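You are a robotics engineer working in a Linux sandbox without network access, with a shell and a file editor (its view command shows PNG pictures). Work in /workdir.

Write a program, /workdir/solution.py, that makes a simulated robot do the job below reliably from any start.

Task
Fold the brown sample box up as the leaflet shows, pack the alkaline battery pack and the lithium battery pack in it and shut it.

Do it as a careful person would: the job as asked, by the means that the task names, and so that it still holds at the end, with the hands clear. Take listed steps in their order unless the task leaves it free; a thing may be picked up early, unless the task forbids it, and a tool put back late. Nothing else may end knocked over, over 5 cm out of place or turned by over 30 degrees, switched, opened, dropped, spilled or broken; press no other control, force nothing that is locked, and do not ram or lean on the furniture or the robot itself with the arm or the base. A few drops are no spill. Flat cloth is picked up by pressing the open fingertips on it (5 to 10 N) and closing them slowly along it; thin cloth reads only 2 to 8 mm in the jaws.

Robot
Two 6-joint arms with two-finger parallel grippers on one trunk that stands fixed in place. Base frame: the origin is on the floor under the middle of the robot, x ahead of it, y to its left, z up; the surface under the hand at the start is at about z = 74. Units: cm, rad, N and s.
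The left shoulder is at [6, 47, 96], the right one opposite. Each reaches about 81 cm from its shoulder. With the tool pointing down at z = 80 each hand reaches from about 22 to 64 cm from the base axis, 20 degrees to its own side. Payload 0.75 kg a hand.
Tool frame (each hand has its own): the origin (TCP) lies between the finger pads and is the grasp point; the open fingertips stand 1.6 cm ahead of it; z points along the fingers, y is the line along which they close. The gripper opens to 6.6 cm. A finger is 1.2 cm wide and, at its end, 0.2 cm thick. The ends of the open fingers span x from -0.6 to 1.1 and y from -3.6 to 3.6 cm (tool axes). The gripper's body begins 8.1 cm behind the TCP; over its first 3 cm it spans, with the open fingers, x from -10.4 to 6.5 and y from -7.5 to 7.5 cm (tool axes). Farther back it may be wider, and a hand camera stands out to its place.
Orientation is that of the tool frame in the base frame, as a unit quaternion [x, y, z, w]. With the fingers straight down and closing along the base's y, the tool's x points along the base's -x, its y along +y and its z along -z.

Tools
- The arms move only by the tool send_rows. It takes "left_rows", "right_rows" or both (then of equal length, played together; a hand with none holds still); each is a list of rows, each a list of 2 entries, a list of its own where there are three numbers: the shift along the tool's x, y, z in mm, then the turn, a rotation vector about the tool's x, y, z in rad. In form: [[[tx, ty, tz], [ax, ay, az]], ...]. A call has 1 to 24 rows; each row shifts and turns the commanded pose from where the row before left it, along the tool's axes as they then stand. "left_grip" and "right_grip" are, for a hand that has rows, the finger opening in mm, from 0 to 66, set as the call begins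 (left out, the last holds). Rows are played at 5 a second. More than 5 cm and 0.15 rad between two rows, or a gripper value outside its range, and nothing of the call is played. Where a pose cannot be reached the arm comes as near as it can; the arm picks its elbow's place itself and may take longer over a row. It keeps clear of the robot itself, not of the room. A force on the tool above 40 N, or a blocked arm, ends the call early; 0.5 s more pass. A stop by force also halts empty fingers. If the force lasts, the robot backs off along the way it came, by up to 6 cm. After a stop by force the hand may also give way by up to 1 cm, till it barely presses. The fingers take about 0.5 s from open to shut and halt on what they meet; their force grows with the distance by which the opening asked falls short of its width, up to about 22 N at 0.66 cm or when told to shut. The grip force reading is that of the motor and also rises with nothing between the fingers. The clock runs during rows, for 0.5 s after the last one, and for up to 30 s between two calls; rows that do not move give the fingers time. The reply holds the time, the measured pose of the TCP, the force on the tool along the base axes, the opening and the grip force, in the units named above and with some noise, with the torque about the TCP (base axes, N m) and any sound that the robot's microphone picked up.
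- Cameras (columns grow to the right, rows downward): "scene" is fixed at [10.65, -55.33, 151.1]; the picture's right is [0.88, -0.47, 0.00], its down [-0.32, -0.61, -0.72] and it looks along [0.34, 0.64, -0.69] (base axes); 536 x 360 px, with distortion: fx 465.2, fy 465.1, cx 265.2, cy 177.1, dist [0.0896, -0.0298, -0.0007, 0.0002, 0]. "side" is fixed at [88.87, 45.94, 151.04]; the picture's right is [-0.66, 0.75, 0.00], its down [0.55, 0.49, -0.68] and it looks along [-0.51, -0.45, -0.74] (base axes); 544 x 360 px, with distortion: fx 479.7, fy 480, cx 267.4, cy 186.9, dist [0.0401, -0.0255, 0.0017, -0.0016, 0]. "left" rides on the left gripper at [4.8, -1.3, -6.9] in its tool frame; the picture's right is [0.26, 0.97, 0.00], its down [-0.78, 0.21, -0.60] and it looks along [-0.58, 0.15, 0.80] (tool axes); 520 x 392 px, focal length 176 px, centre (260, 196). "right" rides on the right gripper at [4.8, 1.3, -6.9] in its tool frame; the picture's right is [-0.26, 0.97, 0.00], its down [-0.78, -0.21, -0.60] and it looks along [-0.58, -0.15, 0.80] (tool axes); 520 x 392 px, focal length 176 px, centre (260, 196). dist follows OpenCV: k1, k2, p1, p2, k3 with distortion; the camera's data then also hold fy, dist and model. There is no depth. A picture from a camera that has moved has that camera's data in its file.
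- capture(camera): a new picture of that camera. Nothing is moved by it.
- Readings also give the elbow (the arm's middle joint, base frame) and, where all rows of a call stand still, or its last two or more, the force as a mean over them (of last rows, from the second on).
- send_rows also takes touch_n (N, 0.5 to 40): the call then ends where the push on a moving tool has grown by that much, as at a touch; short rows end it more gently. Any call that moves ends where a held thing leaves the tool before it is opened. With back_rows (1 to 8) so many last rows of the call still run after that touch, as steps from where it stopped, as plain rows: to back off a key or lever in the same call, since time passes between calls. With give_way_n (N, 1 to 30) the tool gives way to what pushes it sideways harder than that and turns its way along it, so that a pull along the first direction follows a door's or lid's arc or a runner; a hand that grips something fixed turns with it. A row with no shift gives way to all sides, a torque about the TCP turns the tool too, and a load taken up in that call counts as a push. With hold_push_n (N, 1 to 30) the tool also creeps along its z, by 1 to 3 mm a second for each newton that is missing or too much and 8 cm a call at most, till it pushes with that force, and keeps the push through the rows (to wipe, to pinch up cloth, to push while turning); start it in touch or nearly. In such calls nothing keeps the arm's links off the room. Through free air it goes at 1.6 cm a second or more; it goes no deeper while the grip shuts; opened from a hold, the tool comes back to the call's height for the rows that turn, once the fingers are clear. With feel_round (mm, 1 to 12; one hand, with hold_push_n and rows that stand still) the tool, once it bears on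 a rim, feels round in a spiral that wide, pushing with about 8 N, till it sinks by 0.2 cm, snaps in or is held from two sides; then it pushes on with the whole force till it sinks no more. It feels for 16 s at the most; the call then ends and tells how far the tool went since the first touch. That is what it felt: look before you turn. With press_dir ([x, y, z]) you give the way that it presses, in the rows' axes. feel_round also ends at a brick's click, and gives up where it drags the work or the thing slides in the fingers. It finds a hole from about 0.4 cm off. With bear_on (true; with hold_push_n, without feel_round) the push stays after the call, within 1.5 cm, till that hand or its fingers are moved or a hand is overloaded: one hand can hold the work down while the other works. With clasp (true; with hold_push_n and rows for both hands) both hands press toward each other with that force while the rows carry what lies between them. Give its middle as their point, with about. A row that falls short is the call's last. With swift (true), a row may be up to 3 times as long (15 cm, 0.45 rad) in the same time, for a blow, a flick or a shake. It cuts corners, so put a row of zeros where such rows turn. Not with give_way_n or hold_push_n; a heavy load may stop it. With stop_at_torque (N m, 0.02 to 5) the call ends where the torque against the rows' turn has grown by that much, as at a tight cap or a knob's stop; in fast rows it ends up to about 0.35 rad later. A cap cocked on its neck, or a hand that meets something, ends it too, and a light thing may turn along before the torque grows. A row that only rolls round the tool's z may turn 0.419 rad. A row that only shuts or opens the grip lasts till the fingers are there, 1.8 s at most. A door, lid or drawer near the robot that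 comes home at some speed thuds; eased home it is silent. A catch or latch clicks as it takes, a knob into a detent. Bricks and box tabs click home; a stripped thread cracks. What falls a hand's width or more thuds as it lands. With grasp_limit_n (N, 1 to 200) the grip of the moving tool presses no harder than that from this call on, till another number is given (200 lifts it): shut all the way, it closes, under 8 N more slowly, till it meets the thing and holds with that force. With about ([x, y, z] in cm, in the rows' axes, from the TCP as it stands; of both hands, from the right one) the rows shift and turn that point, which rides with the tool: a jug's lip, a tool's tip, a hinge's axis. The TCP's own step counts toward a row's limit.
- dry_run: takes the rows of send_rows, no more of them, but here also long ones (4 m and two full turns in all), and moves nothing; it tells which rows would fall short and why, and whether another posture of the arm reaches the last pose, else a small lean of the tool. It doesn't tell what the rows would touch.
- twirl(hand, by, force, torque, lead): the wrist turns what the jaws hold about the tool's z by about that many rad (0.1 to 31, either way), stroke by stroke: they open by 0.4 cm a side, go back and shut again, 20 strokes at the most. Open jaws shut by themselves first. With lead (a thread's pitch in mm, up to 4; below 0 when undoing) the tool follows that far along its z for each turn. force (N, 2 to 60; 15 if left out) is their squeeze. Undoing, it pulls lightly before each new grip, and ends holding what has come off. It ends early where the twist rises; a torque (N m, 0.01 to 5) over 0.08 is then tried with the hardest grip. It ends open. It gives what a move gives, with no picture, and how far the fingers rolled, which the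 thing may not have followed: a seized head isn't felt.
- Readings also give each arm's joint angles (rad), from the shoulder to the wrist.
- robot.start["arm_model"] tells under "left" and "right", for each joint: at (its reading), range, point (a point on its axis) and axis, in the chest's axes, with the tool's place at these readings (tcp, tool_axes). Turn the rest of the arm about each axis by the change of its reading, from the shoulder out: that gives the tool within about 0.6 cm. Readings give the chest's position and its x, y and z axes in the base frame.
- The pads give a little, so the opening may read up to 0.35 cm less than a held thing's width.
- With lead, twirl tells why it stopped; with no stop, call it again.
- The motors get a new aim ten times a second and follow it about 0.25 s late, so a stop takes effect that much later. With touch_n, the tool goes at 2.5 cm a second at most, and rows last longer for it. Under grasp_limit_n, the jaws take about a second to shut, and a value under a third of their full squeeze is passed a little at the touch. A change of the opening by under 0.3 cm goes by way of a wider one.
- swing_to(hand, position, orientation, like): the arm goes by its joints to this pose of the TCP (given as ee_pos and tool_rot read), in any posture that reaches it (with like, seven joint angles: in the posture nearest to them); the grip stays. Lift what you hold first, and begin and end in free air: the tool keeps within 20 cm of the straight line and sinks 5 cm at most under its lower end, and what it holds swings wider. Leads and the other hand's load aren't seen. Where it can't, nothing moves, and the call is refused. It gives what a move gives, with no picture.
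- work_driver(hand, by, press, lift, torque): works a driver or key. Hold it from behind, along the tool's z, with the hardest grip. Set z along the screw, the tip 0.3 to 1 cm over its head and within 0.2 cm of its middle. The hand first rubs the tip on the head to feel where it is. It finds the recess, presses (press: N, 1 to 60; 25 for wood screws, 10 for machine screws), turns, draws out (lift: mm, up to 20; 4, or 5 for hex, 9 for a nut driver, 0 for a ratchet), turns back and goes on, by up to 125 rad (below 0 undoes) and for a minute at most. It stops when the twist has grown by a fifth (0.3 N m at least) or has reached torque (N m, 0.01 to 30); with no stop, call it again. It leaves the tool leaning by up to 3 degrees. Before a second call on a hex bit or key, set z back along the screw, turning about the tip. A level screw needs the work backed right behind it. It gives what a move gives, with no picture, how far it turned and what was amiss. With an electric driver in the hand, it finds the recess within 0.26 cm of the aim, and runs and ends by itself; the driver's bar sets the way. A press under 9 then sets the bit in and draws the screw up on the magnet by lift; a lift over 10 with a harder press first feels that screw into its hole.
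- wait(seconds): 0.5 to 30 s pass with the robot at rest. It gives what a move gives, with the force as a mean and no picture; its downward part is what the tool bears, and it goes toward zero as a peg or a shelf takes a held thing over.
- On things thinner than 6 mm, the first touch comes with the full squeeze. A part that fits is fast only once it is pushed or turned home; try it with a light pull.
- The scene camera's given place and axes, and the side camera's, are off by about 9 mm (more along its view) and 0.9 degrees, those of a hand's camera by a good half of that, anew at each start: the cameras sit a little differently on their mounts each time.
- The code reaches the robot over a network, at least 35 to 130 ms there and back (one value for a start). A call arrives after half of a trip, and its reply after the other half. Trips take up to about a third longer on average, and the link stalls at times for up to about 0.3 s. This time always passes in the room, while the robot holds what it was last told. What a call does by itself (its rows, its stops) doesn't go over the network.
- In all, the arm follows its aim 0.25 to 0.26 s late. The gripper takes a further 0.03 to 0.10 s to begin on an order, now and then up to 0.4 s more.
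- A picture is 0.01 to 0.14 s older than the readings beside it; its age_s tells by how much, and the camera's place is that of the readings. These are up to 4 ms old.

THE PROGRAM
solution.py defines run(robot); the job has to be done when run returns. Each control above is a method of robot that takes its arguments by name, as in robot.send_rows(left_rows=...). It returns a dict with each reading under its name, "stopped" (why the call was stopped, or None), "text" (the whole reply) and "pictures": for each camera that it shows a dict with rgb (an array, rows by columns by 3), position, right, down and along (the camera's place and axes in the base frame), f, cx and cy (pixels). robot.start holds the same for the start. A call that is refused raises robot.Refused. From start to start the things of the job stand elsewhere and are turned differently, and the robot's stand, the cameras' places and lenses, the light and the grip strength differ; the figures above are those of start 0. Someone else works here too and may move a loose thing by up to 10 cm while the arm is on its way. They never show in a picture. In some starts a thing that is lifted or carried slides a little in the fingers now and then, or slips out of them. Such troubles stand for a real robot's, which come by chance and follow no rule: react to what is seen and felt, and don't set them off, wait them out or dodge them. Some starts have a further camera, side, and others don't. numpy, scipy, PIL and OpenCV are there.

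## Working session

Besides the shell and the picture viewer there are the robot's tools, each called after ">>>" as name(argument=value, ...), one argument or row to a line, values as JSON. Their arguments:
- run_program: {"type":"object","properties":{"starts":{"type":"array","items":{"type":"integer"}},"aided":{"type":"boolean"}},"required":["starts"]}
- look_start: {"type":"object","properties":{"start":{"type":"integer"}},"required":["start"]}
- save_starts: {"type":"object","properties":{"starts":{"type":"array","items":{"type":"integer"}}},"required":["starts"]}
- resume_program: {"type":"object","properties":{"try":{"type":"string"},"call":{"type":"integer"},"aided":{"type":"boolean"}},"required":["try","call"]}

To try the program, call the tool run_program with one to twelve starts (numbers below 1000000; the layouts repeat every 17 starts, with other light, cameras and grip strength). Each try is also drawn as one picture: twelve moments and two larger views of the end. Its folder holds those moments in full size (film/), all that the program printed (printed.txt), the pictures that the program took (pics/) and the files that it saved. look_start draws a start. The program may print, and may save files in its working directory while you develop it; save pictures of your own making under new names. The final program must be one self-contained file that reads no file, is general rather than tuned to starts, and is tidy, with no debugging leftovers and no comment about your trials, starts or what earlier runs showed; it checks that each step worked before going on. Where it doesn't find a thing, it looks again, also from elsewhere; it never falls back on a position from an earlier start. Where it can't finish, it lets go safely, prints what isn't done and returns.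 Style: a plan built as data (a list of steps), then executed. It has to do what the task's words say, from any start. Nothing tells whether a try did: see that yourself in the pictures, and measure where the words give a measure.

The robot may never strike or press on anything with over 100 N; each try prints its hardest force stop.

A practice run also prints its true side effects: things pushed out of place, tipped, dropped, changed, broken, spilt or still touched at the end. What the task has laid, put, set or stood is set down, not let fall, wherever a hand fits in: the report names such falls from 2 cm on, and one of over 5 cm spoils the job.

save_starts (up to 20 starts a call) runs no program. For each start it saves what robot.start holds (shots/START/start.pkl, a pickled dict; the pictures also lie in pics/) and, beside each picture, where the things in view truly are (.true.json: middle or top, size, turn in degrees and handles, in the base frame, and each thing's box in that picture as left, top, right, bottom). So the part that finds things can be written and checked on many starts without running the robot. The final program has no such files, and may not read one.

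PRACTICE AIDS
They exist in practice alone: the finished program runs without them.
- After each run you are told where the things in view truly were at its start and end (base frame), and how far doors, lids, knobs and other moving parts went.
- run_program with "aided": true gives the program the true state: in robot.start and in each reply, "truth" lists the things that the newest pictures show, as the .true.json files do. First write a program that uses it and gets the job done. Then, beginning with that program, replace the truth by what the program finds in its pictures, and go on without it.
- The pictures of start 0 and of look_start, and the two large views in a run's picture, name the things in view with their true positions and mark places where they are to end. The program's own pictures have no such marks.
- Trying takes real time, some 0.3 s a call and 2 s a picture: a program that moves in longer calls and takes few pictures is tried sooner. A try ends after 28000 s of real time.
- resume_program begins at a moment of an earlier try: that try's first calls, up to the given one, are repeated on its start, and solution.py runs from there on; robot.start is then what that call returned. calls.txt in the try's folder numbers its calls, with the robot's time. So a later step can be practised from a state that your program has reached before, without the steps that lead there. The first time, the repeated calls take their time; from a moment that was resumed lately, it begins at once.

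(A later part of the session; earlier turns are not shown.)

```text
truly, at the end (base frame, cm): brown sample box inside top [38.0, 2.8, 74.3], turned -178.0 degrees; brown sample box wall top middle [37.7, 10.4, 77.8], turned to 92.2 degrees (shut 90.0, open 0.0); brown sample box front wall middle [37.7, 10.7, 76.0], turned to 89.2 degrees (shut 90.0, open 0.0); brown sample box inner wall middle [37.7, 10.0, 76.0], turned to 86.7 degrees (shut 90.0, open 0.0); brown sample box lid flap middle [37.7, 9.6, 75.7], turned to 85.7 degrees (shut 90.0, open 0.0); brown sample box back wall middle [38.2, -4.7, 76.0], turned to 88.4 degrees (shut 90.0, open 0.0); brown sample box lid middle [38.0, 2.4, 77.5], turned to 94.2 degrees (shut 90.0, open 0.0); brown sample box left side middle [46.1, 3.3, 76.0], turned to 89.4 degrees (shut 90.0, open 0.0); brown sample box right side middle [29.8, 2.7, 76.0], turned to 90.1 degrees (shut 90.0, open 0.0); brown sample box left lid wing middle [45.7, 2.9, 76.1], turned to 88.8 degrees (shut 90.0, open 0.0); brown sample box right lid wing middle [30.2, 2.3, 76.1], turned to 88.2 degrees (shut 90.0, open 0.0); box leaflet middle [64.6, -27.5, 87.3], turned -95.0 degrees; yellow t-shirt middle [56.4, 27.1, 75.1], its own corners (two of the hem, then the upper outer ends) [[68.5, 29.2, 75.3], [68.1, 22.5, 74.9], [59.4, 19.9, 74.9], [59.9, 34.3, 75.1]], the middle of its top edge [69.0, 27.0, 74.9], 28% lying open
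truly, parts that move: brown sample box back wall turns from 90 (shut) to 0 (open) degrees: -0 at the start, -0.1 to 90.7 on the way, 88.4 at the end; brown sample box left back ear turns from 90 (shut) to 0 (open) degrees: 0 at the start, -35.5 to 153.4 on the way, 89.3 at the end; brown sample box left side turns from 90 (shut) to 0 (open) degrees: 0 at the start, -0.6 to 148.3 on the way, 89.4 at the end; brown sample box lid turns from 90 (shut) to 0 (open) degrees: -0 at the start, -9.8 to 94.2 on the way, 94.2 at the end; brown sample box left lid wing turns from 90 (shut) to 0 (open) degrees: 0 at the start, 0 to 150.4 on the way, 88.8 at the end; brown sample box right back ear turns from 90 (shut) to 0 (open) degrees: 0 at the start, -54.1 to 152.8 on the way, 89.4 at the end; brown sample box right side turns from 90 (shut) to 0 (open) degrees: 0 at the start, 0 to 153.2 on the way, 90.1 at the end; brown sample box front wall turns from 90 (shut) to 0 (open) degrees: -0 at the start, -0.1 to 90.8 on the way, 89.2 at the end
pack the alkaline battery pack: slipped (fault)
pack the alkaline battery pack: the left hand cannot reach [33.8  2.2 80.9]
DONE #630 t1287 38.0 3.0 -178 | F:89 T:92 I:87 B:88 L:94 P:86 s+:90 w+:88 e++:89 e+-:90 s-:89 w-:89 e-+:89 e--:89

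start 67: the program ran to its end; ended at 1260 s after 621 calls; force stops 0; side effects: none; picture: runs/054_start67/film.png
truly, at the start (base frame, cm): brown sample box middle [29.9, -16.1, 74.1], turned -156.0 degrees; alkaline battery pack middle [30.7, 16.3, 74.9], turned 172.0 degrees; brown sample box inside top [30.0, -16.2, 74.3], turned -156.0 degrees; lithium battery pack middle [50.9, 7.9, 74.9], turned 136.0 degrees; brown sample box back wall middle [33.8, -24.8, 74.1], turned to -0.0 degrees (shut 90.0, open 0.0); brown sample box left front ear middle [35.2, -3.3, 74.1], turned to 0.0 degrees (shut 90.0, open 0.0); brown sample box left back ear middle [42.9, -20.7, 74.1], turned to 0.0 degrees (shut 90.0, open 0.0); box leaflet middle [59.6, -20.6, 87.3], turned -91.0 degrees; brown sample box left side middle [39.1, -12.0, 74.1], turned to 0.0 degrees (shut 90.0, open 0.0); brown sample box lid middle [37.4, -33.0, 74.1], turned to -0.0 degrees (shut 90.0, open 0.0); brown sample box inner wall middle [24.3, -3.4, 74.1], turned to 0.0 degrees (shut 90.0, open 0.0); brown sample box left lid wing middle [45.8, -29.6, 74.1], turned to 0.0 degrees (shut 90.0, open 0.0); brown sample box wall top middle [25.2, -5.4, 74.1], turned to 0.0 degrees (shut 90.0, open 0.0); brown sample box right back ear middle [24.6, -28.8, 74.1], turned to 0.0 degrees (shut 90.0, open 0.0); brown sample box front wall middle [26.0, -7.4, 74.1], turned to -0.0 degrees (shut 90.0, open 0.0); brown sample box right side middle [20.7, -20.1, 74.1], turned to 0.0 degrees (shut 90.0, open 0.0)
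truly, at the end (base frame, cm): brown sample box middle [38.1, 2.0, 74.1], turned -178.0 degrees; alkaline battery pack middle [34.9, 1.4, 75.2], turned 92.0 degrees; brown sample box inside top [38.1, 1.9, 74.3], turned -178.0 degrees; lithium battery pack middle [41.2, 1.6, 75.2], turned -88.0 degrees; brown sample box lid middle [38.4, -5.7, 83.9], turned to 56.1 degrees (shut 90.0, open 0.0); brown sample box wall top middle [37.7, 9.4, 77.8], turned to 91.6 degrees (shut 90.0, open 0.0); brown sample box front wall middle [37.7, 9.7, 76.0], turned to 89.2 degrees (shut 90.0, open 0.0); brown sample box right lid wing middle [30.6, -4.6, 83.7], turned to 88.3 degrees (shut 90.0, open 0.0); brown sample box inner wall middle [37.8, 9.0, 76.0], turned to 87.3 degrees (shut 90.0, open 0.0); brown sample box back wall middle [38.4, -6.8, 75.6], turned to 51.9 degrees (shut 90.0, open 0.0); brown sample box lid flap middle [38.2, -2.1, 90.6], turned to 72.3 degrees (shut 90.0, open 0.0); brown sample box left lid wing middle [46.1, -4.0, 83.7], turned to 88.1 degrees (shut 90.0, open 0.0); brown sample box right back ear middle [32.3, -5.6, 76.0], turned to 88.3 degrees (shut 90.0, open 0.0); brown sample box left back ear middle [44.4, -5.1, 76.0], turned to 87.8 degrees (shut 90.0, open 0.0); brown sample box left side middle [46.2, 2.4, 76.0], turned to 89.3 degrees (shut 90.0, open 0.0); brown sample box right side middle [29.9, 1.7, 76.0], turned to 89.6 degrees (shut 90.0, open 0.0)
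truly, parts that move: brown sample box back wall turns from 90 (shut) to 0 (open) degrees: -0 at the start, -1 to 90.7 on the way, 51.9 at the end; brown sample box left front ear turns from 90 (shut) to 0 (open) degrees: 0 at the start, -34.3 to 151.9 on the way, 89.4 at the end; brown sample box left back ear turns from 90 (shut) to 0 (open) degrees: 0 at the start, -34.2 to 153 on the way, 87.8 at the end; brown sample box left side turns from 90 (shut) to 0 (open) degrees: 0 at the start, -1 to 148 on the way, 89.3 at the end; brown sample box lid turns from 90 (shut) to 0 (open) degrees: -0 at the start, -8.9 to 93.3 on the way, 56.1 at the end; brown sample box inner wall turns from 90 (shut) to 0 (open) degrees: 0 at the start, 0 to 108.4 on the way, 87.3 at the end; brown sample box left lid wing turns from 90 (shut) to 0 (open) degrees: 0 at the start, -0.9 to 149.4 on the way, 88.1 at the end; brown sample box wall top turns from 90 (shut) to 0 (open) degrees: 0 at the start, 0 to 98.4 on the way, 91.6 at the end
pack the lithium battery pack: slipped (fault)
DONE #617 t1254 38.1 2.0 -178 | F:89 T:92 I:87 B:52 L:56 P:72 s+:90 w+:88 e++:88 e+-:90 s-:89 w-:88 e-+:88 e--:89
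```

```bash
cd /workdir/dev; ls; wc -l [a-z]_*.py; cat h_steps.py
```

```text
a_geom.py
an8.py
an9.py
b_arm.py
build.sh
c_world.py
clear.py
d_fit.py
devlib.py
e_move.py
ev.py
ev2.py
ev3.py
fr.py
g_hands.py
gw.py
h_steps.py
hg.py
i_packs.py
j_plan.py
l2.sh
lg.sh
m1.py
m2.py
mkmark.py
mock.py
mont.py
mv.py
o1.py
o2.py
o3.py
old
ov.py
pk.py
pk2.py
rec.py
st.sh
sub.py
t1.py
t2.py
t3.py
t4.py
t5.py
t6.py
t7.py
tw.py
x10.py
x11.py
x12.py
x8.py
xinj.py
xlib.py
  147 a_geom.py
   53 b_arm.py
  194 c_world.py
  321 d_fit.py
  179 e_move.py
  215 g_hands.py
  480 h_steps.py
  217 i_packs.py
  138 j_plan.py
 1944 total

# ---------------------------------------------------------------- folding

ROLL, SPRUNG, LATCHED = ("front", "top", "inner"), (52, 55, 63), (89, 80, 99)
LID, OPEN, AJAR, SHUT = ("back", "lid", "flap"), (52, 40, 68), (85, 88, 87), (89, 92, 87)
BACKING = Stance(EY, -45, width=4.0)
NEAR, FAR, FRONT, BACK = 1, -1, -1, 1
SIDE_WIDTH, LID_LENGTH = 3.75, FLAP_Y - LID_Y
BENCH = 38.0    # this far ahead of the robot both hands reach all round the box


def rolled(angle):
    """The way that a panel of the front wall's roll points when it has turned by this angle in all."""
    return sind(angle) * EZ - cosd(angle) * EY


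def on_roll(angles, along):
    """The point on the inner wall's middle line that lies so far beyond its crease."""
    front, top, inner = np.cumsum(angles)
    return hinge_point("front") + WALL * rolled(front) + (TOP_Y - INNER_Y) * rolled(top) + along * rolled(inner)


def on_lid(back, lid, along, flap=0.0, down=0.0):
    """A point on the lid's outer face, so far from its hinge, or from there so far down the flap."""
    poses = panel_poses({"back": back, "lid": lid, "flap": flap})
    return apply(poses["flap" if down else "lid"], (0, LID_Y + along + down, 0))


class Folding(Hands):
    """The steps at the card. Each makes one attempt and then looks what has come of it."""

    attempt, seated = 0, False

    def measure_room(self):
        """The blank as it lies shows where the table is free: how far ahead its near and far side are worked."""
        farthest = apply(self.world.box(), EDGE_POINTS)[:, 0].max()
        self.room = {NEAR: np.clip(farthest - 9.5, 39.3, 41), FAR: np.clip(farthest - 14, 36.8, BENCH)}

    def named(self, part, s, *end):
        """The hinge of a part that the box has on its near and on its far side."""
        return (part, s * int(self.near[0]), *end)

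    def angle(self, hinge):
        return self.world.angles()[hinge]

    def varied(self, *values):
        return values[self.attempt % len(values)]

    def stands(self, least, *parts):
        """Whether these parts together have turned far enough; after each attempt a little less will do."""
        total = sum(self.angle(part if part in PANELS and isinstance(part, str) else self.named(*part)) for part in parts)
        return total >= least * (1 - 0.025 * self.attempt)

    def lies_at_bench(self):
        miss = gap(self.world.box(), self.bench(self.room[FAR]))
        return np.linalg.norm(miss[:2]) < 1.8 and abs(miss[5]) < 0.06

    def bring(self):
        """Draw the box to its place with a fingertip of each hand."""
        goal, presses = self.bench(self.room[FAR]), dict.fromkeys(HANDS, 8.0)
        spots = {hand: min((np.array([x, y, CARD]) for x in (0, -5, 5)),
                           key=lambda spot: max(abs(apply(self.world.box(), spot)[0] - BENCH), 6))
                 for hand, y in ((self.bow, -10 if self.angle("front") < 10 else -1), (self.stern, 19))}
        for hand in sorted(HANDS, key=lambda hand: hand not in self.holding):
            self.follow(hand, *self.rise(hand, 9),
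                        self.touch(hand, apply(self.world.box(), spots[hand] + 8 * EZ), 4.0, by_joints=True), width=0)
            self.look(hand)
        start = self.world.box()
        self.rig.move({hand: [self.touch(hand, apply(start, spot + EZ), 2.0), self.touch(hand, apply(start, spot), 0.5),
                              self.touch(hand, apply(start, spot), 0.5, -presses[hand] * EZ)] for hand, spot in spots.items()})
        miss = gap(start, goal)
        count = int(np.linalg.norm(miss[:2]) + 25 * abs(miss[5])) // 5 + 1
        for shares in np.linspace(0, 1, 5 * count + 1)[1:].reshape(count, 5):
            presses = {hand: press - 0.7 * max(self.rig.reply[hand + "_ft_force"][2] - 18, 0) for hand, press in presses.items()}
            self.rig.move({hand: [self.touch(hand, apply(blend(start, goal, share), spot), 5.0,
                                             4 * unit(apply(goal, spot) - apply(start, spot)) - presses[hand] * EZ)
                                  for share in shares] for hand, spot in spots.items()})
        self.rig.move({hand: self.rise(hand, 9) for hand in HANDS})
        self.world.place_box(*goal[:2, 3], rotvec_of(goal[:3, :3])[2], 1.0, 0.05)
        self.look(self.bow)
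        self.look(self.stern)

    def pin(self, hand, y, room=BENCH):
        """Hold the floor down and draw the box to where the other hand has room."""
        self.hold(hand, 0, y, width=4.5, surface=CARD + PACK[2] * (len(self.world.stowed) == 2))
        self.slide(hand, room)

    def loosen(self, s):
        """Pin a side and tilt the rest up from it: with that leverage friction is enough."""
        side = self.named("side", s)
        lever, room = Lever(side, -2 * SIDE_X - SIDE_WIDTH), self.room[FAR] if s == NEAR else BENCH + 0.7
        stance = Stance(-EY, -28, 7 * lever.out, 5.0 if s == NEAR else 6.6, lever.out)
        self.hoped = {side: 20}
        self.stand_aside(self.bow, -14)
        if self.way_to_bench(room).any():
            self.pin(self.stern, 5.0, room)
        self.approach(self.bow, stance, lever, 0)
        self.hold(self.stern, (SIDE_X + 0.95) * side[1], 0, width=0)
        self.stroke(self.bow, stance, lever, 0, 48, [(0, self.varied(11.5, 13, 10, 13) + 1.5 * s)], 3)
        self.follow(self.stern, *self.rise(self.stern, 9))
        self.check(self.bow, -14)

    def stand_up(self, s):
        """Overfold a side, so that its crease takes a set, and let it spring back upright."""
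        side = self.named("side", s)
        lever, top = Lever(side, SIDE_WIDTH, -3.2), 148 - 2 * s + self.varied(0, 5, 10, 10)
        self.hoped = {side: 87, **{self.named("ear", s, e): -12 for e in (FRONT, BACK)}}
        self.stand_aside(self.bow, -14)
        self.pin(self.stern, 2.5, self.room[s])
        stance = Stance(-EY, -25, 10 * lever.out, 6.3 if s == NEAR else 4.5, lever.out)
        self.approach(self.bow, stance, lever, self.angle(side))
        self.stroke(self.bow, stance, lever, self.angle(side), top, [(30, 9), (60, 0)], 5)
        self.check(self.bow, -14)

    def turn_ear(self, s, e):
        """Push an ear round, low down so that its side does not tip in."""
        ear, side, out = self.named("ear", s, e), self.named("side", s), s * self.near
        hand = self.bow if e == FRONT else self.stern
        stance = Stance(e * EY, -25, 7 * out, 4.5, out)

        def ray(angle):
            return cosd(angle) * e * EY - sind(angle) * out

        def tip(angle, height=0.75):
            return (SIDE_X + 0.1) * out + e * EAR_Y * EY + height * EZ + 3.3 * ray(angle - 4 - 10 * abs(sind(angle)))

        self.hoped = {ear: 88, side: 78}
        self.stand_aside(hand, 14 * e)
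        self.pin(self.other(hand), -2.5 * e, self.room[s])
        start, top = self.angle(ear), self.varied(140, 145, 150, 150)
        self.come(hand, stance, tip(start - 30, 6))
        self.look(hand)
        self.follow(hand, self.aim(stance, tip(start - 30), 1.5),
                    *[self.aim(stance, tip(a), 0.7, 2 * ray(a + 90)) for a in np.arange(top, start, -15)[::-1]])
        self.rig.wait(5)
        self.follow(hand, *[self.aim(stance, tip(a)) for a in (top - 20, 100, 70)], self.aim(stance, tip(60, 7), 2.0))
        self.check(hand, 14 * e)

    def square_side(self, s):
        """Turning the ears leaves a side leaning out; push it upright again."""
        lever = Lever(self.named("side", s), SIDE_WIDTH, -3.2)
        stance, reach = Stance(-EY, -25, 10 * lever.out, 4.5, lever.out), 0.1 - 0.2 * self.attempt
        self.hoped = {lever.hinge: 86}
        self.stand_aside(self.bow, -14)
        self.pin(self.stern, 2.5)
        self.come(self.bow, stance, lever.pivot + 2.5 * lever.out + 5.5 * EZ)
        self.look(self.bow)
        path = (2.2, 2.7, 2.0, 0), (reach, 2.7, 0.6, 2), (reach, 2.7, 0.6, 2), (1.6, 2.7, 0.8, 0), (1.6, 6.5, 2.0, 0)
        self.follow(self.bow, *[self.aim(stance, lever.pivot + out * lever.out + up * EZ, pace, -push * lever.out)
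                                for out, up, pace, push in path])
        self.check(self.bow, -14)

    def lever_up(self, e):
        """Pin the front or back wall by its crease and tilt the tray up from it by one of its sides."""
        hand, wall, aside = (self.bow, "front", (-14, 10)) if e == FRONT else (self.stern, "back", (30, 18))
        lifter, top = self.other(hand), (40 if e == FRONT else 32) + 3 * self.attempt
        stance = Stance(self.inward[lifter], 47 if e == FRONT else 37, width=2.8)
        spot = SIDE_X * self.near - 2.0 * e * EY + 1.8 * EZ

        def grip(angle, force=0.0):
            tilted = about(hinge_point(wall), -np.radians(angle) * PANELS[wall][2])
            return self.aim_at(tilted @ stance.tool_at(spot), 1.0, force * tilted[:3, 2])

        self.hoped = {wall: 0.63 * (top - 12)}
        self.stand_aside(lifter, -14 * e)
        self.hold(hand, 0, e * (END_Y + 1.1), width=2.4, back=38)
        self.slide(hand, BENCH)
        self.come(lifter, stance, spot - 4.5 * stance.rot[:, 2])
        self.look(lifter)
        self.follow(lifter, grip(0))
        self.follow(lifter, *[grip(0)] * 4, width=0)
        self.follow(lifter, *[grip(angle, 3) for angle in np.linspace(0, top, 6)[1:]])
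        self.rig.wait(5)
        self.follow(lifter, grip(0.6 * top))
        self.stand_aside(hand, *aside)
        self.follow(lifter, grip(0.3 * top), grip(0))
        self.follow(lifter, *[grip(0)] * 3, self.aim(stance, spot - 4.5 * stance.rot[:, 2], 1.5), width=2.4)
        self.check(hand, *aside)

    def raise_front(self):
        """Get a finger under the end of the roll and fold the front wall up with it."""
        lever = Lever("front", 7.77)
        stance = Stance(self.near, 0, 20 * lever.out, 4.5, lever.out)
        self.hoped = {"front": 45, "top": 0, "inner": 0}
        self.stand_aside(self.bow, -14)
        self.hold(self.stern, 0, 4.0, width=4.0, back=30)
        self.slide(self.stern, BENCH)
        self.approach(self.bow, stance, lever, self.angle("front"))
        self.stroke(self.bow, stance, lever, self.angle("front"), 92, [(30, 4), (60, 0)], 5)
        self.check(self.bow, -14)

    def front_raised(self):
        return self.stands(38, "front") or self.stands(30, "top", "inner")

    def roll_angles(self):
        return np.array([self.angle(hinge) for hinge in ROLL])

    def crimp_top(self):
        """Grip the inner wall and bend the roll's top at the fingertips, so that rolling will not load the ears."""
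        hand, start, goal = self.bow, self.roll_angles(), np.array([18, 92 + 5 * self.attempt, 7])

        def grip(angles, back=0.0, force=0.0, pace=1.0):
            return self.aim(Stance(self.near, 0, (max(sum(angles), 60) - 90) * EY), on_roll(angles, back - 0.5), pace,
                            -force * rolled(angles[0] + 90))

        self.hoped = {"front": 30, "top": 52, "inner": 0}
        self.hold(self.stern, 0, 5.5, width=4.0, back=35)
        self.come(hand, Stance(self.near, 0, (max(sum(start), 60) - 90) * EY, 3.6), on_roll(start, 5.5))
        self.look(hand)
        self.follow(hand, grip(start))
        self.follow(hand, *[grip(start)] * 4, width=0)
        self.braced(hand, grip(0.7 * start + 0.3 * goal, force=3.5), grip(goal, force=5))
        self.rig.wait(5)
        rest = np.array([22, 0.63 * (goal[1] - 10), 0])
        self.braced(hand, grip(rest))
        self.follow(hand, *[grip(rest)] * 3, grip(rest, 6.0, pace=2.0), width=3.4)
        self.check(hand, -14, spread=5)

    def set_front(self):
        """Crimping has drawn the front wall down; fold it up again."""
        lever = Lever("front", 4.0)
        stance = Stance(self.near, 0, 15 * lever.out, 6.0, lever.out)
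        self.hoped = {"front": 50}
        self.stand_aside(self.bow, -14)
        self.hold(self.stern, 0, 5.5, width=4.0, back=35)
        self.approach(self.bow, stance, lever, self.angle("front"))
        self.stroke(self.bow, stance, lever, self.angle("front"), self.varied(84, 89, 94), [(30, 7), (60, 0)], 5)
        self.check(self.bow, -14)

    def lock_front(self):
        """One finger rolls the inner wall over while the other backs the front wall; then they squeeze its tabs home."""
        hand, start, clicks = self.bow, self.roll_angles(), self.rig.clicks
        rolling, away = Stance(self.near, 0, -42 * EY, 3.1, EY), -rolled(sum(start) + 90)
        first, curled = on_roll(start, 2.4) + 0.15 * away, 0.8 * self.stands(90, "top", "inner")

        def astride(lean, outer, width, z, down, inward, pace=0.4):
            return self.aim(Stance(self.near, 0, -lean * EY, width, -EY), (0, outer, z), pace, inward * EY - down * EZ)

        def squeeze(width, z, down, force=200):
            aim = astride(0, -7.7 if width else -7.45, width, z, down, 0)
            self.rig.move({hand: [aim] * 5}, {hand: width}, grasp_limit_n=force)

        self.hoped = dict(zip(ROLL, SPRUNG))
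        self.hold(self.stern, 0, 5.5, width=4.0, back=35)
        self.come(hand, rolling, first + 1.8 * away + 2 * EZ, 11)
        self.look(hand)
        self.braced(hand, self.aim(rolling, first + 1.5 * away), self.aim(rolling, first, 0.6),
                    astride(42, -9.0, 3.1, 2.85 - curled, 1, 4, 0.6))
        self.braced(hand, astride(42, -8.3, 3.1, 2.8 - curled, 1, 4))
        self.braced(hand, astride(25, -8.25, 3.1, 2.9 - curled, 5, 2, 0.6))
        self.braced(hand, astride(10, -8.15, 3.1, 2.6 - curled / 2, 9, 1, 0.6))
        self.braced(hand, astride(0, -8.1, 3.1, 1.9, 10, 1, 0.6))
        for width, z in ((2.2, 1.2), (1.5, 0.8), (0, 0.6)):
            squeeze(width, z, 7)
        self.rig.wait(4)
        for _ in range(5):
            if self.rig.clicks > clicks:
                break
            for width, z, down, force in ((1.4, 0.6, 4, 200), (1.4, 1.7, 0, 200), (0, 1.7, 0, 200), (0, 0.6, 14, 9), (0, 0.6, 10, 200)):
                squeeze(width, z, down, force)
            self.rig.wait(2)
        self.follow(hand, Aim(self.rig.tool(hand), 1.0), Aim(pose(0.3 * EZ) @ self.rig.tool(hand), 1.0))
        self.follow(hand, *[Aim(self.rig.tool(hand))] * 3, width=3.0)
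        self.follow(hand, *self.rise(hand, 7))
        for hinge, angle in zip(ROLL, LATCHED if self.rig.clicks > clicks else SPRUNG):
            self.world.expect(hinge, angle, 3)
        self.hoped = dict(zip(ROLL, LATCHED))
        self.check(hand, -14, spread=3)
        self.seated = False

    def front_locked(self):
        return self.angle("front") > 78 and sum(self.roll_angles()) > 245

    def press_roll(self):
        """Press the locked roll down square, which seats its tabs."""
        stance = Stance(EY, width=3.0)
        self.hoped = dict.fromkeys([*ROLL, ("side", 1), ("side", -1)], 90)
        self.stand_aside(self.stern, 30, 20)
        self.come(self.bow, stance, (0, -7.0, 5.5))
        self.look(self.bow)
        self.follow(self.bow, self.aim(stance, (0, -7.0, 4.2), 1.0), self.aim(stance, (0, -7.0, 4.1), 0.5, -22 * EZ))
        self.rig.wait(2)
        self.follow(self.bow, *self.rise(self.bow, 9))
        self.check(self.bow, -14, spread=2)
        self.seated = True

    def roll_seated(self):
        return self.seated and self.front_locked()

    def lid_slope(self):
        return self.angle("back") + self.angle("lid")

    def lid_edge(self):
        return apply(panel_poses(self.world.angles())["flap"], (0, 28.5, CARD / 2))

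    def lid_lifted(self):
        return self.lid_edge()[2] > 2.0

    def raise_back(self):
        """Get a finger under the lid's end and fold the back wall up with it."""
        hand, stance, lever = self.stern, Stance(self.near, 0, 40 * EY, 5.5, EY), Lever("back", 18.2)
        self.hoped = {"back": 28, "lid": 8, "flap": 0}
        self.stand_aside(hand, 30)
        self.pin(self.bow, 2.0)
        self.come(hand, stance, self.lid_edge() + 2.5 * EY + 3 * EZ)
        self.look(hand)
        _, y, z = self.lid_edge()
        low = max(z - 2.2, 0.3)
        self.follow(hand, self.aim(stance, (0, y + 1.5, low), 1.5), self.aim(stance, (0, y - 1.6, low), 1.0))
        self.braced(hand, *[self.aim(stance, lever.edge(a), 2.0, 1.5 * lever.ray(a + 90))
                            for a in np.linspace(np.degrees(np.arcsin(low / lever.length)) + 5, 100, 10)])
        self.rig.wait(6)
        self.braced(hand, *[self.aim(stance, lever.edge(a)) for a in (80, 60, 40, 22)],
                    self.aim(stance, lever.edge(22) + 4.5 * EY), self.aim(stance, lever.edge(22) + 5 * EY + 9 * EZ))
        self.check(hand, 30, 20)

    def twist_wing(self, s):
        """Grip a wing by its end and roll the hand about its crease, slanting so that the inner finger clears the lid.

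        The lid is raised meanwhile where the wrist would else have to pass through its straight posture."""
        hand, wing, top = self.stern, self.named("wing", s), self.varied(160, 164, 168, 168)

        def lid(rise):
            return panel_poses({"back": self.angle("back") + rise, "lid": self.angle("lid")})["lid"]

        def grip(angle, off=0.0, pace=1.0, raised=True):
            steep = raised * (s == FAR) * (62 - self.lid_slope())
            place = lid(np.interp(angle, (start + 10, max(start + 50, 110)), (0, steep)))
            along, ray = place[:3, 1], cosd(angle) * wing[1] * EX + sind(angle) * place[:3, 2]
            slant = np.interp(angle, (60, 140), (14, 42))
            ahead = -cosd(slant) * along - sind(slant) * ray
            tip = apply(place, (wing[1] * WING_X, 23.0, CARD / 2)) + 2.1 * ray + 0.6 * ahead + off * along
            return self.aim_at(pointing(tip, ahead, s * ray), pace, by_joints=off > 8)

        self.hoped = {wing: 88, "back": self.angle("back") + 3, "flap": self.angle("flap") - 3}
        self.pin(self.bow, 2.0, self.room[s] - 2.2 * (s == FAR))
        start = self.angle(wing)
        self.follow(hand, *self.rise(hand, 12), grip(start, 10, 3.0))
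        self.follow(hand, grip(start, 7.5, 3.0), width=2.6, free=True)
        self.look(hand)
        start = self.angle(wing)
        self.follow(hand, grip(start, 4, 3.0), grip(start))
        self.follow(hand, *[grip(start)] * 4, width=0)
        self.braced(hand, *[grip(a) for a in np.linspace(start, top - 20, 8)[1:]])
        self.braced(hand, grip(top - 10))
        self.braced(hand, grip(top))
        self.rig.wait(5)
        self.braced(hand, *[grip(a) for a in np.linspace(top, 100, 5)[1:]], grip(90, raised=False))
        tool, way = self.rig.tool(hand), (self.world.box() @ lid(0))[:3, 1]
        self.follow(hand, *[Aim(tool)] * 3, Aim(pose(4 * way) @ tool, 1.5), Aim(pose(7 * way) @ tool), width=1.8)
        self.check(hand, 30, 20)

    def crimp_flap(self):
        """Grip the flap and bend it over at the fingertips."""
        hand, lever = self.stern, Lever("back", FLAP_Y - END_Y)
        start = self.lid_slope()
        slope = max(start + self.angle("flap"), 45)

        def grip(angle, slope, along=0.5, force=0.0):
            return self.aim(Stance(self.near, 0, (90 - slope) * EY), self.flap_crease(angle) + along * lever.ray(slope), 1.5,
                            -force * lever.ray(angle + 90))

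        self.hoped = {"flap": 66, "back": 20, "lid": 4}
        self.pin(self.bow, 2.0)
        self.come(hand, Stance(self.near, 0, (90 - slope) * EY, 4.5), self.flap_crease(start) + 4.5 * lever.ray(slope - 8), 14)
        self.look(hand)
        self.follow(hand, grip(start, slope))
        self.follow(hand, *[grip(start, slope)] * 4, width=0)
        self.braced(hand, grip(start, slope + 20, force=1.5), grip(18, 135 + 4 * self.attempt, force=1.5))
        self.rig.wait(5)
        self.braced(hand, grip(25, 92))
        self.follow(hand, *[grip(25, 92)] * 3, grip(25, 92, 5.0), width=4)
        self.check(hand, 30, 20)

    def flap_crease(self, slope):
        """Where the flap's crease is when the back wall has turned so far that the lid slopes by this angle."""
        lid = self.angle("lid")
        return apply(panel_poses({"back": slope - lid, "lid": lid})["lid"], hinge_point("flap"))

    def lid_down(self):
        return self.lid_slope() > 167

    def lid_home(self):
        return self.lid_slope() > 177 - self.attempt

    def shut(self):
        self.hoped = dict(zip(LID, SHUT))
        if self.lower_lid():
            self.tuck_flap()
            self.press_home()
        self.check_lid(OPEN)

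    def shut_tight(self):
        """Press a lid that has crept up down again."""
        self.hoped = dict(zip(LID, SHUT))
        self.come(self.stern, BACKING, (0, END_Y + 3, 3), 10)
        self.come(self.bow, self.on_top(5.2), on_lid(90, 90, 13) + 4 * EZ)
        self.look(self.bow)
        self.press_home()
        self.check_lid(AJAR)

    def check_lid(self, otherwise):
        self.let_go()
        self.stand_aside(self.stern, 16, 20)
        for hinge, angle in zip(LID, otherwise):
            self.world.expect(hinge, angle, 5)
        self.check(self.bow, -14, 16, spread=4)

    def hold_by_roll(self):
        """Hold the box by the top of its front wall, and draw it to its place."""
        self.hold(self.bow, 0, -7.2, width=4.0, back=38, surface=WALL + CARD)
        self.slide(self.bow, BENCH)

    def lower_lid(self):
        """Get the fingertips under the lid's end and push it over. Tells whether its wings went between the sides."""
        hand, stance = self.stern, Stance(EY, -60, width=4.0)
        self.stand_aside(hand, 30, 20)
        self.hold_by_roll()
        back, lid = self.angle("back"), self.angle("lid")

        def tip(back, lid):
            slope = back + lid
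            return on_lid(back, lid, LID_LENGTH) - 3.2 * rolled(180 - max(slope, 48)) - np.interp(slope, (70, 110), (1.3, 0)) * EZ

        def push(back, lid, pace, force):
            return self.aim(stance, tip(back, lid), pace, force * rolled(90 - back - lid))

        self.come(hand, stance, tip(back, lid) + 6 * EY + 2 * EZ, 12)
        self.follow(hand, self.aim(stance, tip(back, lid) + 4 * EY - 0.7 * EZ), self.aim(stance, tip(back, lid) - 0.7 * EZ, 1.5))
        self.braced(hand, *[push(a, lid, 2.0, 1.5) for a in np.linspace(back, 90, 7)[1:]],
                    *[push(90, a, 2.0, 2) for a in np.linspace(lid, 38, 4)[1:]])
        for angle in (46, 54, 62, 70):
            self.braced(hand, push(90, angle, 0.7, 3))
            if np.linalg.norm(self.where(hand, stance) - tip(90, angle)) > 1.3:
                return False
        self.rig.wait(4)
        self.world.expect("back", 90, 2)
        self.world.expect("lid", 69, 4)
        return True

    def behind(self, gap, force=0.0, pace=0.6):
        return self.aim(BACKING, (0, END_Y + CARD + gap, 2.8), pace, -force * EY)

    def on_top(self, width):
        """One fingertip on the lid, the other clear of the front wall."""
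        return Stance(self.near, 0, -5 * EY, width, EY)

    def tuck_flap(self):
        """Cradle the lid's front edge, push the flap in against the other hand and lead it down behind the front wall."""
        hand, stance = self.bow, Stance(self.near, 0, -17 * EY, 3.4, -EY)

        def cradle(lid, flap, force, pace=0.5, shift=NONE):
            return self.aim(stance, on_lid(90, lid, LID_LENGTH, flap, 1.5) + shift, pace, force * EY - 2 * EZ * (force > 0))

        self.follow(hand, self.aim(*self.holding.pop(hand), 1.0), self.aim(Stance(EY, 40, width=4.0), (0, -11, 6), 1.5))
        self.follow(hand, self.aim(stance, (0, -11, 10), by_joints=True), width=3.4, free=True)
        self.look(hand)
        flap = self.angle("flap")
        self.follow(hand, cradle(70, flap, 0, 2.0, 1.5 * EZ - 0.6 * EY), cradle(72, flap, 0))
        self.follow(self.stern, *self.rise(self.stern, 11), self.aim(BACKING, (0, 11, 8)), self.behind(1.6, pace=3.0), self.behind(0))
        self.rig.move({hand: [cradle(73, 85, 1), cradle(74, 104, 2)], self.stern: [self.behind(0, 3)]})
        self.follow(hand, cradle(82, 102, 2))
        self.follow(hand, self.aim(self.on_top(3.4), on_lid(90, 82, 12.9), 0.5, -2 * EZ))
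        self.follow(hand, self.aim(self.on_top(5.2), on_lid(90, 84, 13), 0.5, -2 * EZ), width=5.2)

    def press_home(self):
        """Hold the lid down and the back wall upright till their creases have given."""
        self.rig.move({self.bow: [self.aim(self.on_top(5.2), on_lid(90, 90, 13), 0.5, -8 * EZ)], self.stern: [self.behind(0, 4)]})
        self.rig.wait(30)
        self.follow(self.bow, *self.rise(self.bow, 10))
        self.follow(self.stern, self.behind(0, 1, 0.1), self.behind(1, pace=0.15), self.behind(3, pace=1.0))

    def let_go(self):
        """Open the fingers a little and back both hands off, first along their fingers and then up."""
        for hand in sorted(HANDS, key=lambda hand: hand in self.holding):
            tool = self.rig.tool(hand)
            if hand not in self.holding and tool[2, 3] < TABLE_Z + 18:
                self.follow(hand, *[Aim(tool)] * 3, Aim(tool @ pose(-5 * EZ), 1.5), width=min(self.rig.widths[hand] + 1.2, 6.6))
            if aims := self.rise(hand, 12):
                self.follow(hand, *aims)
```

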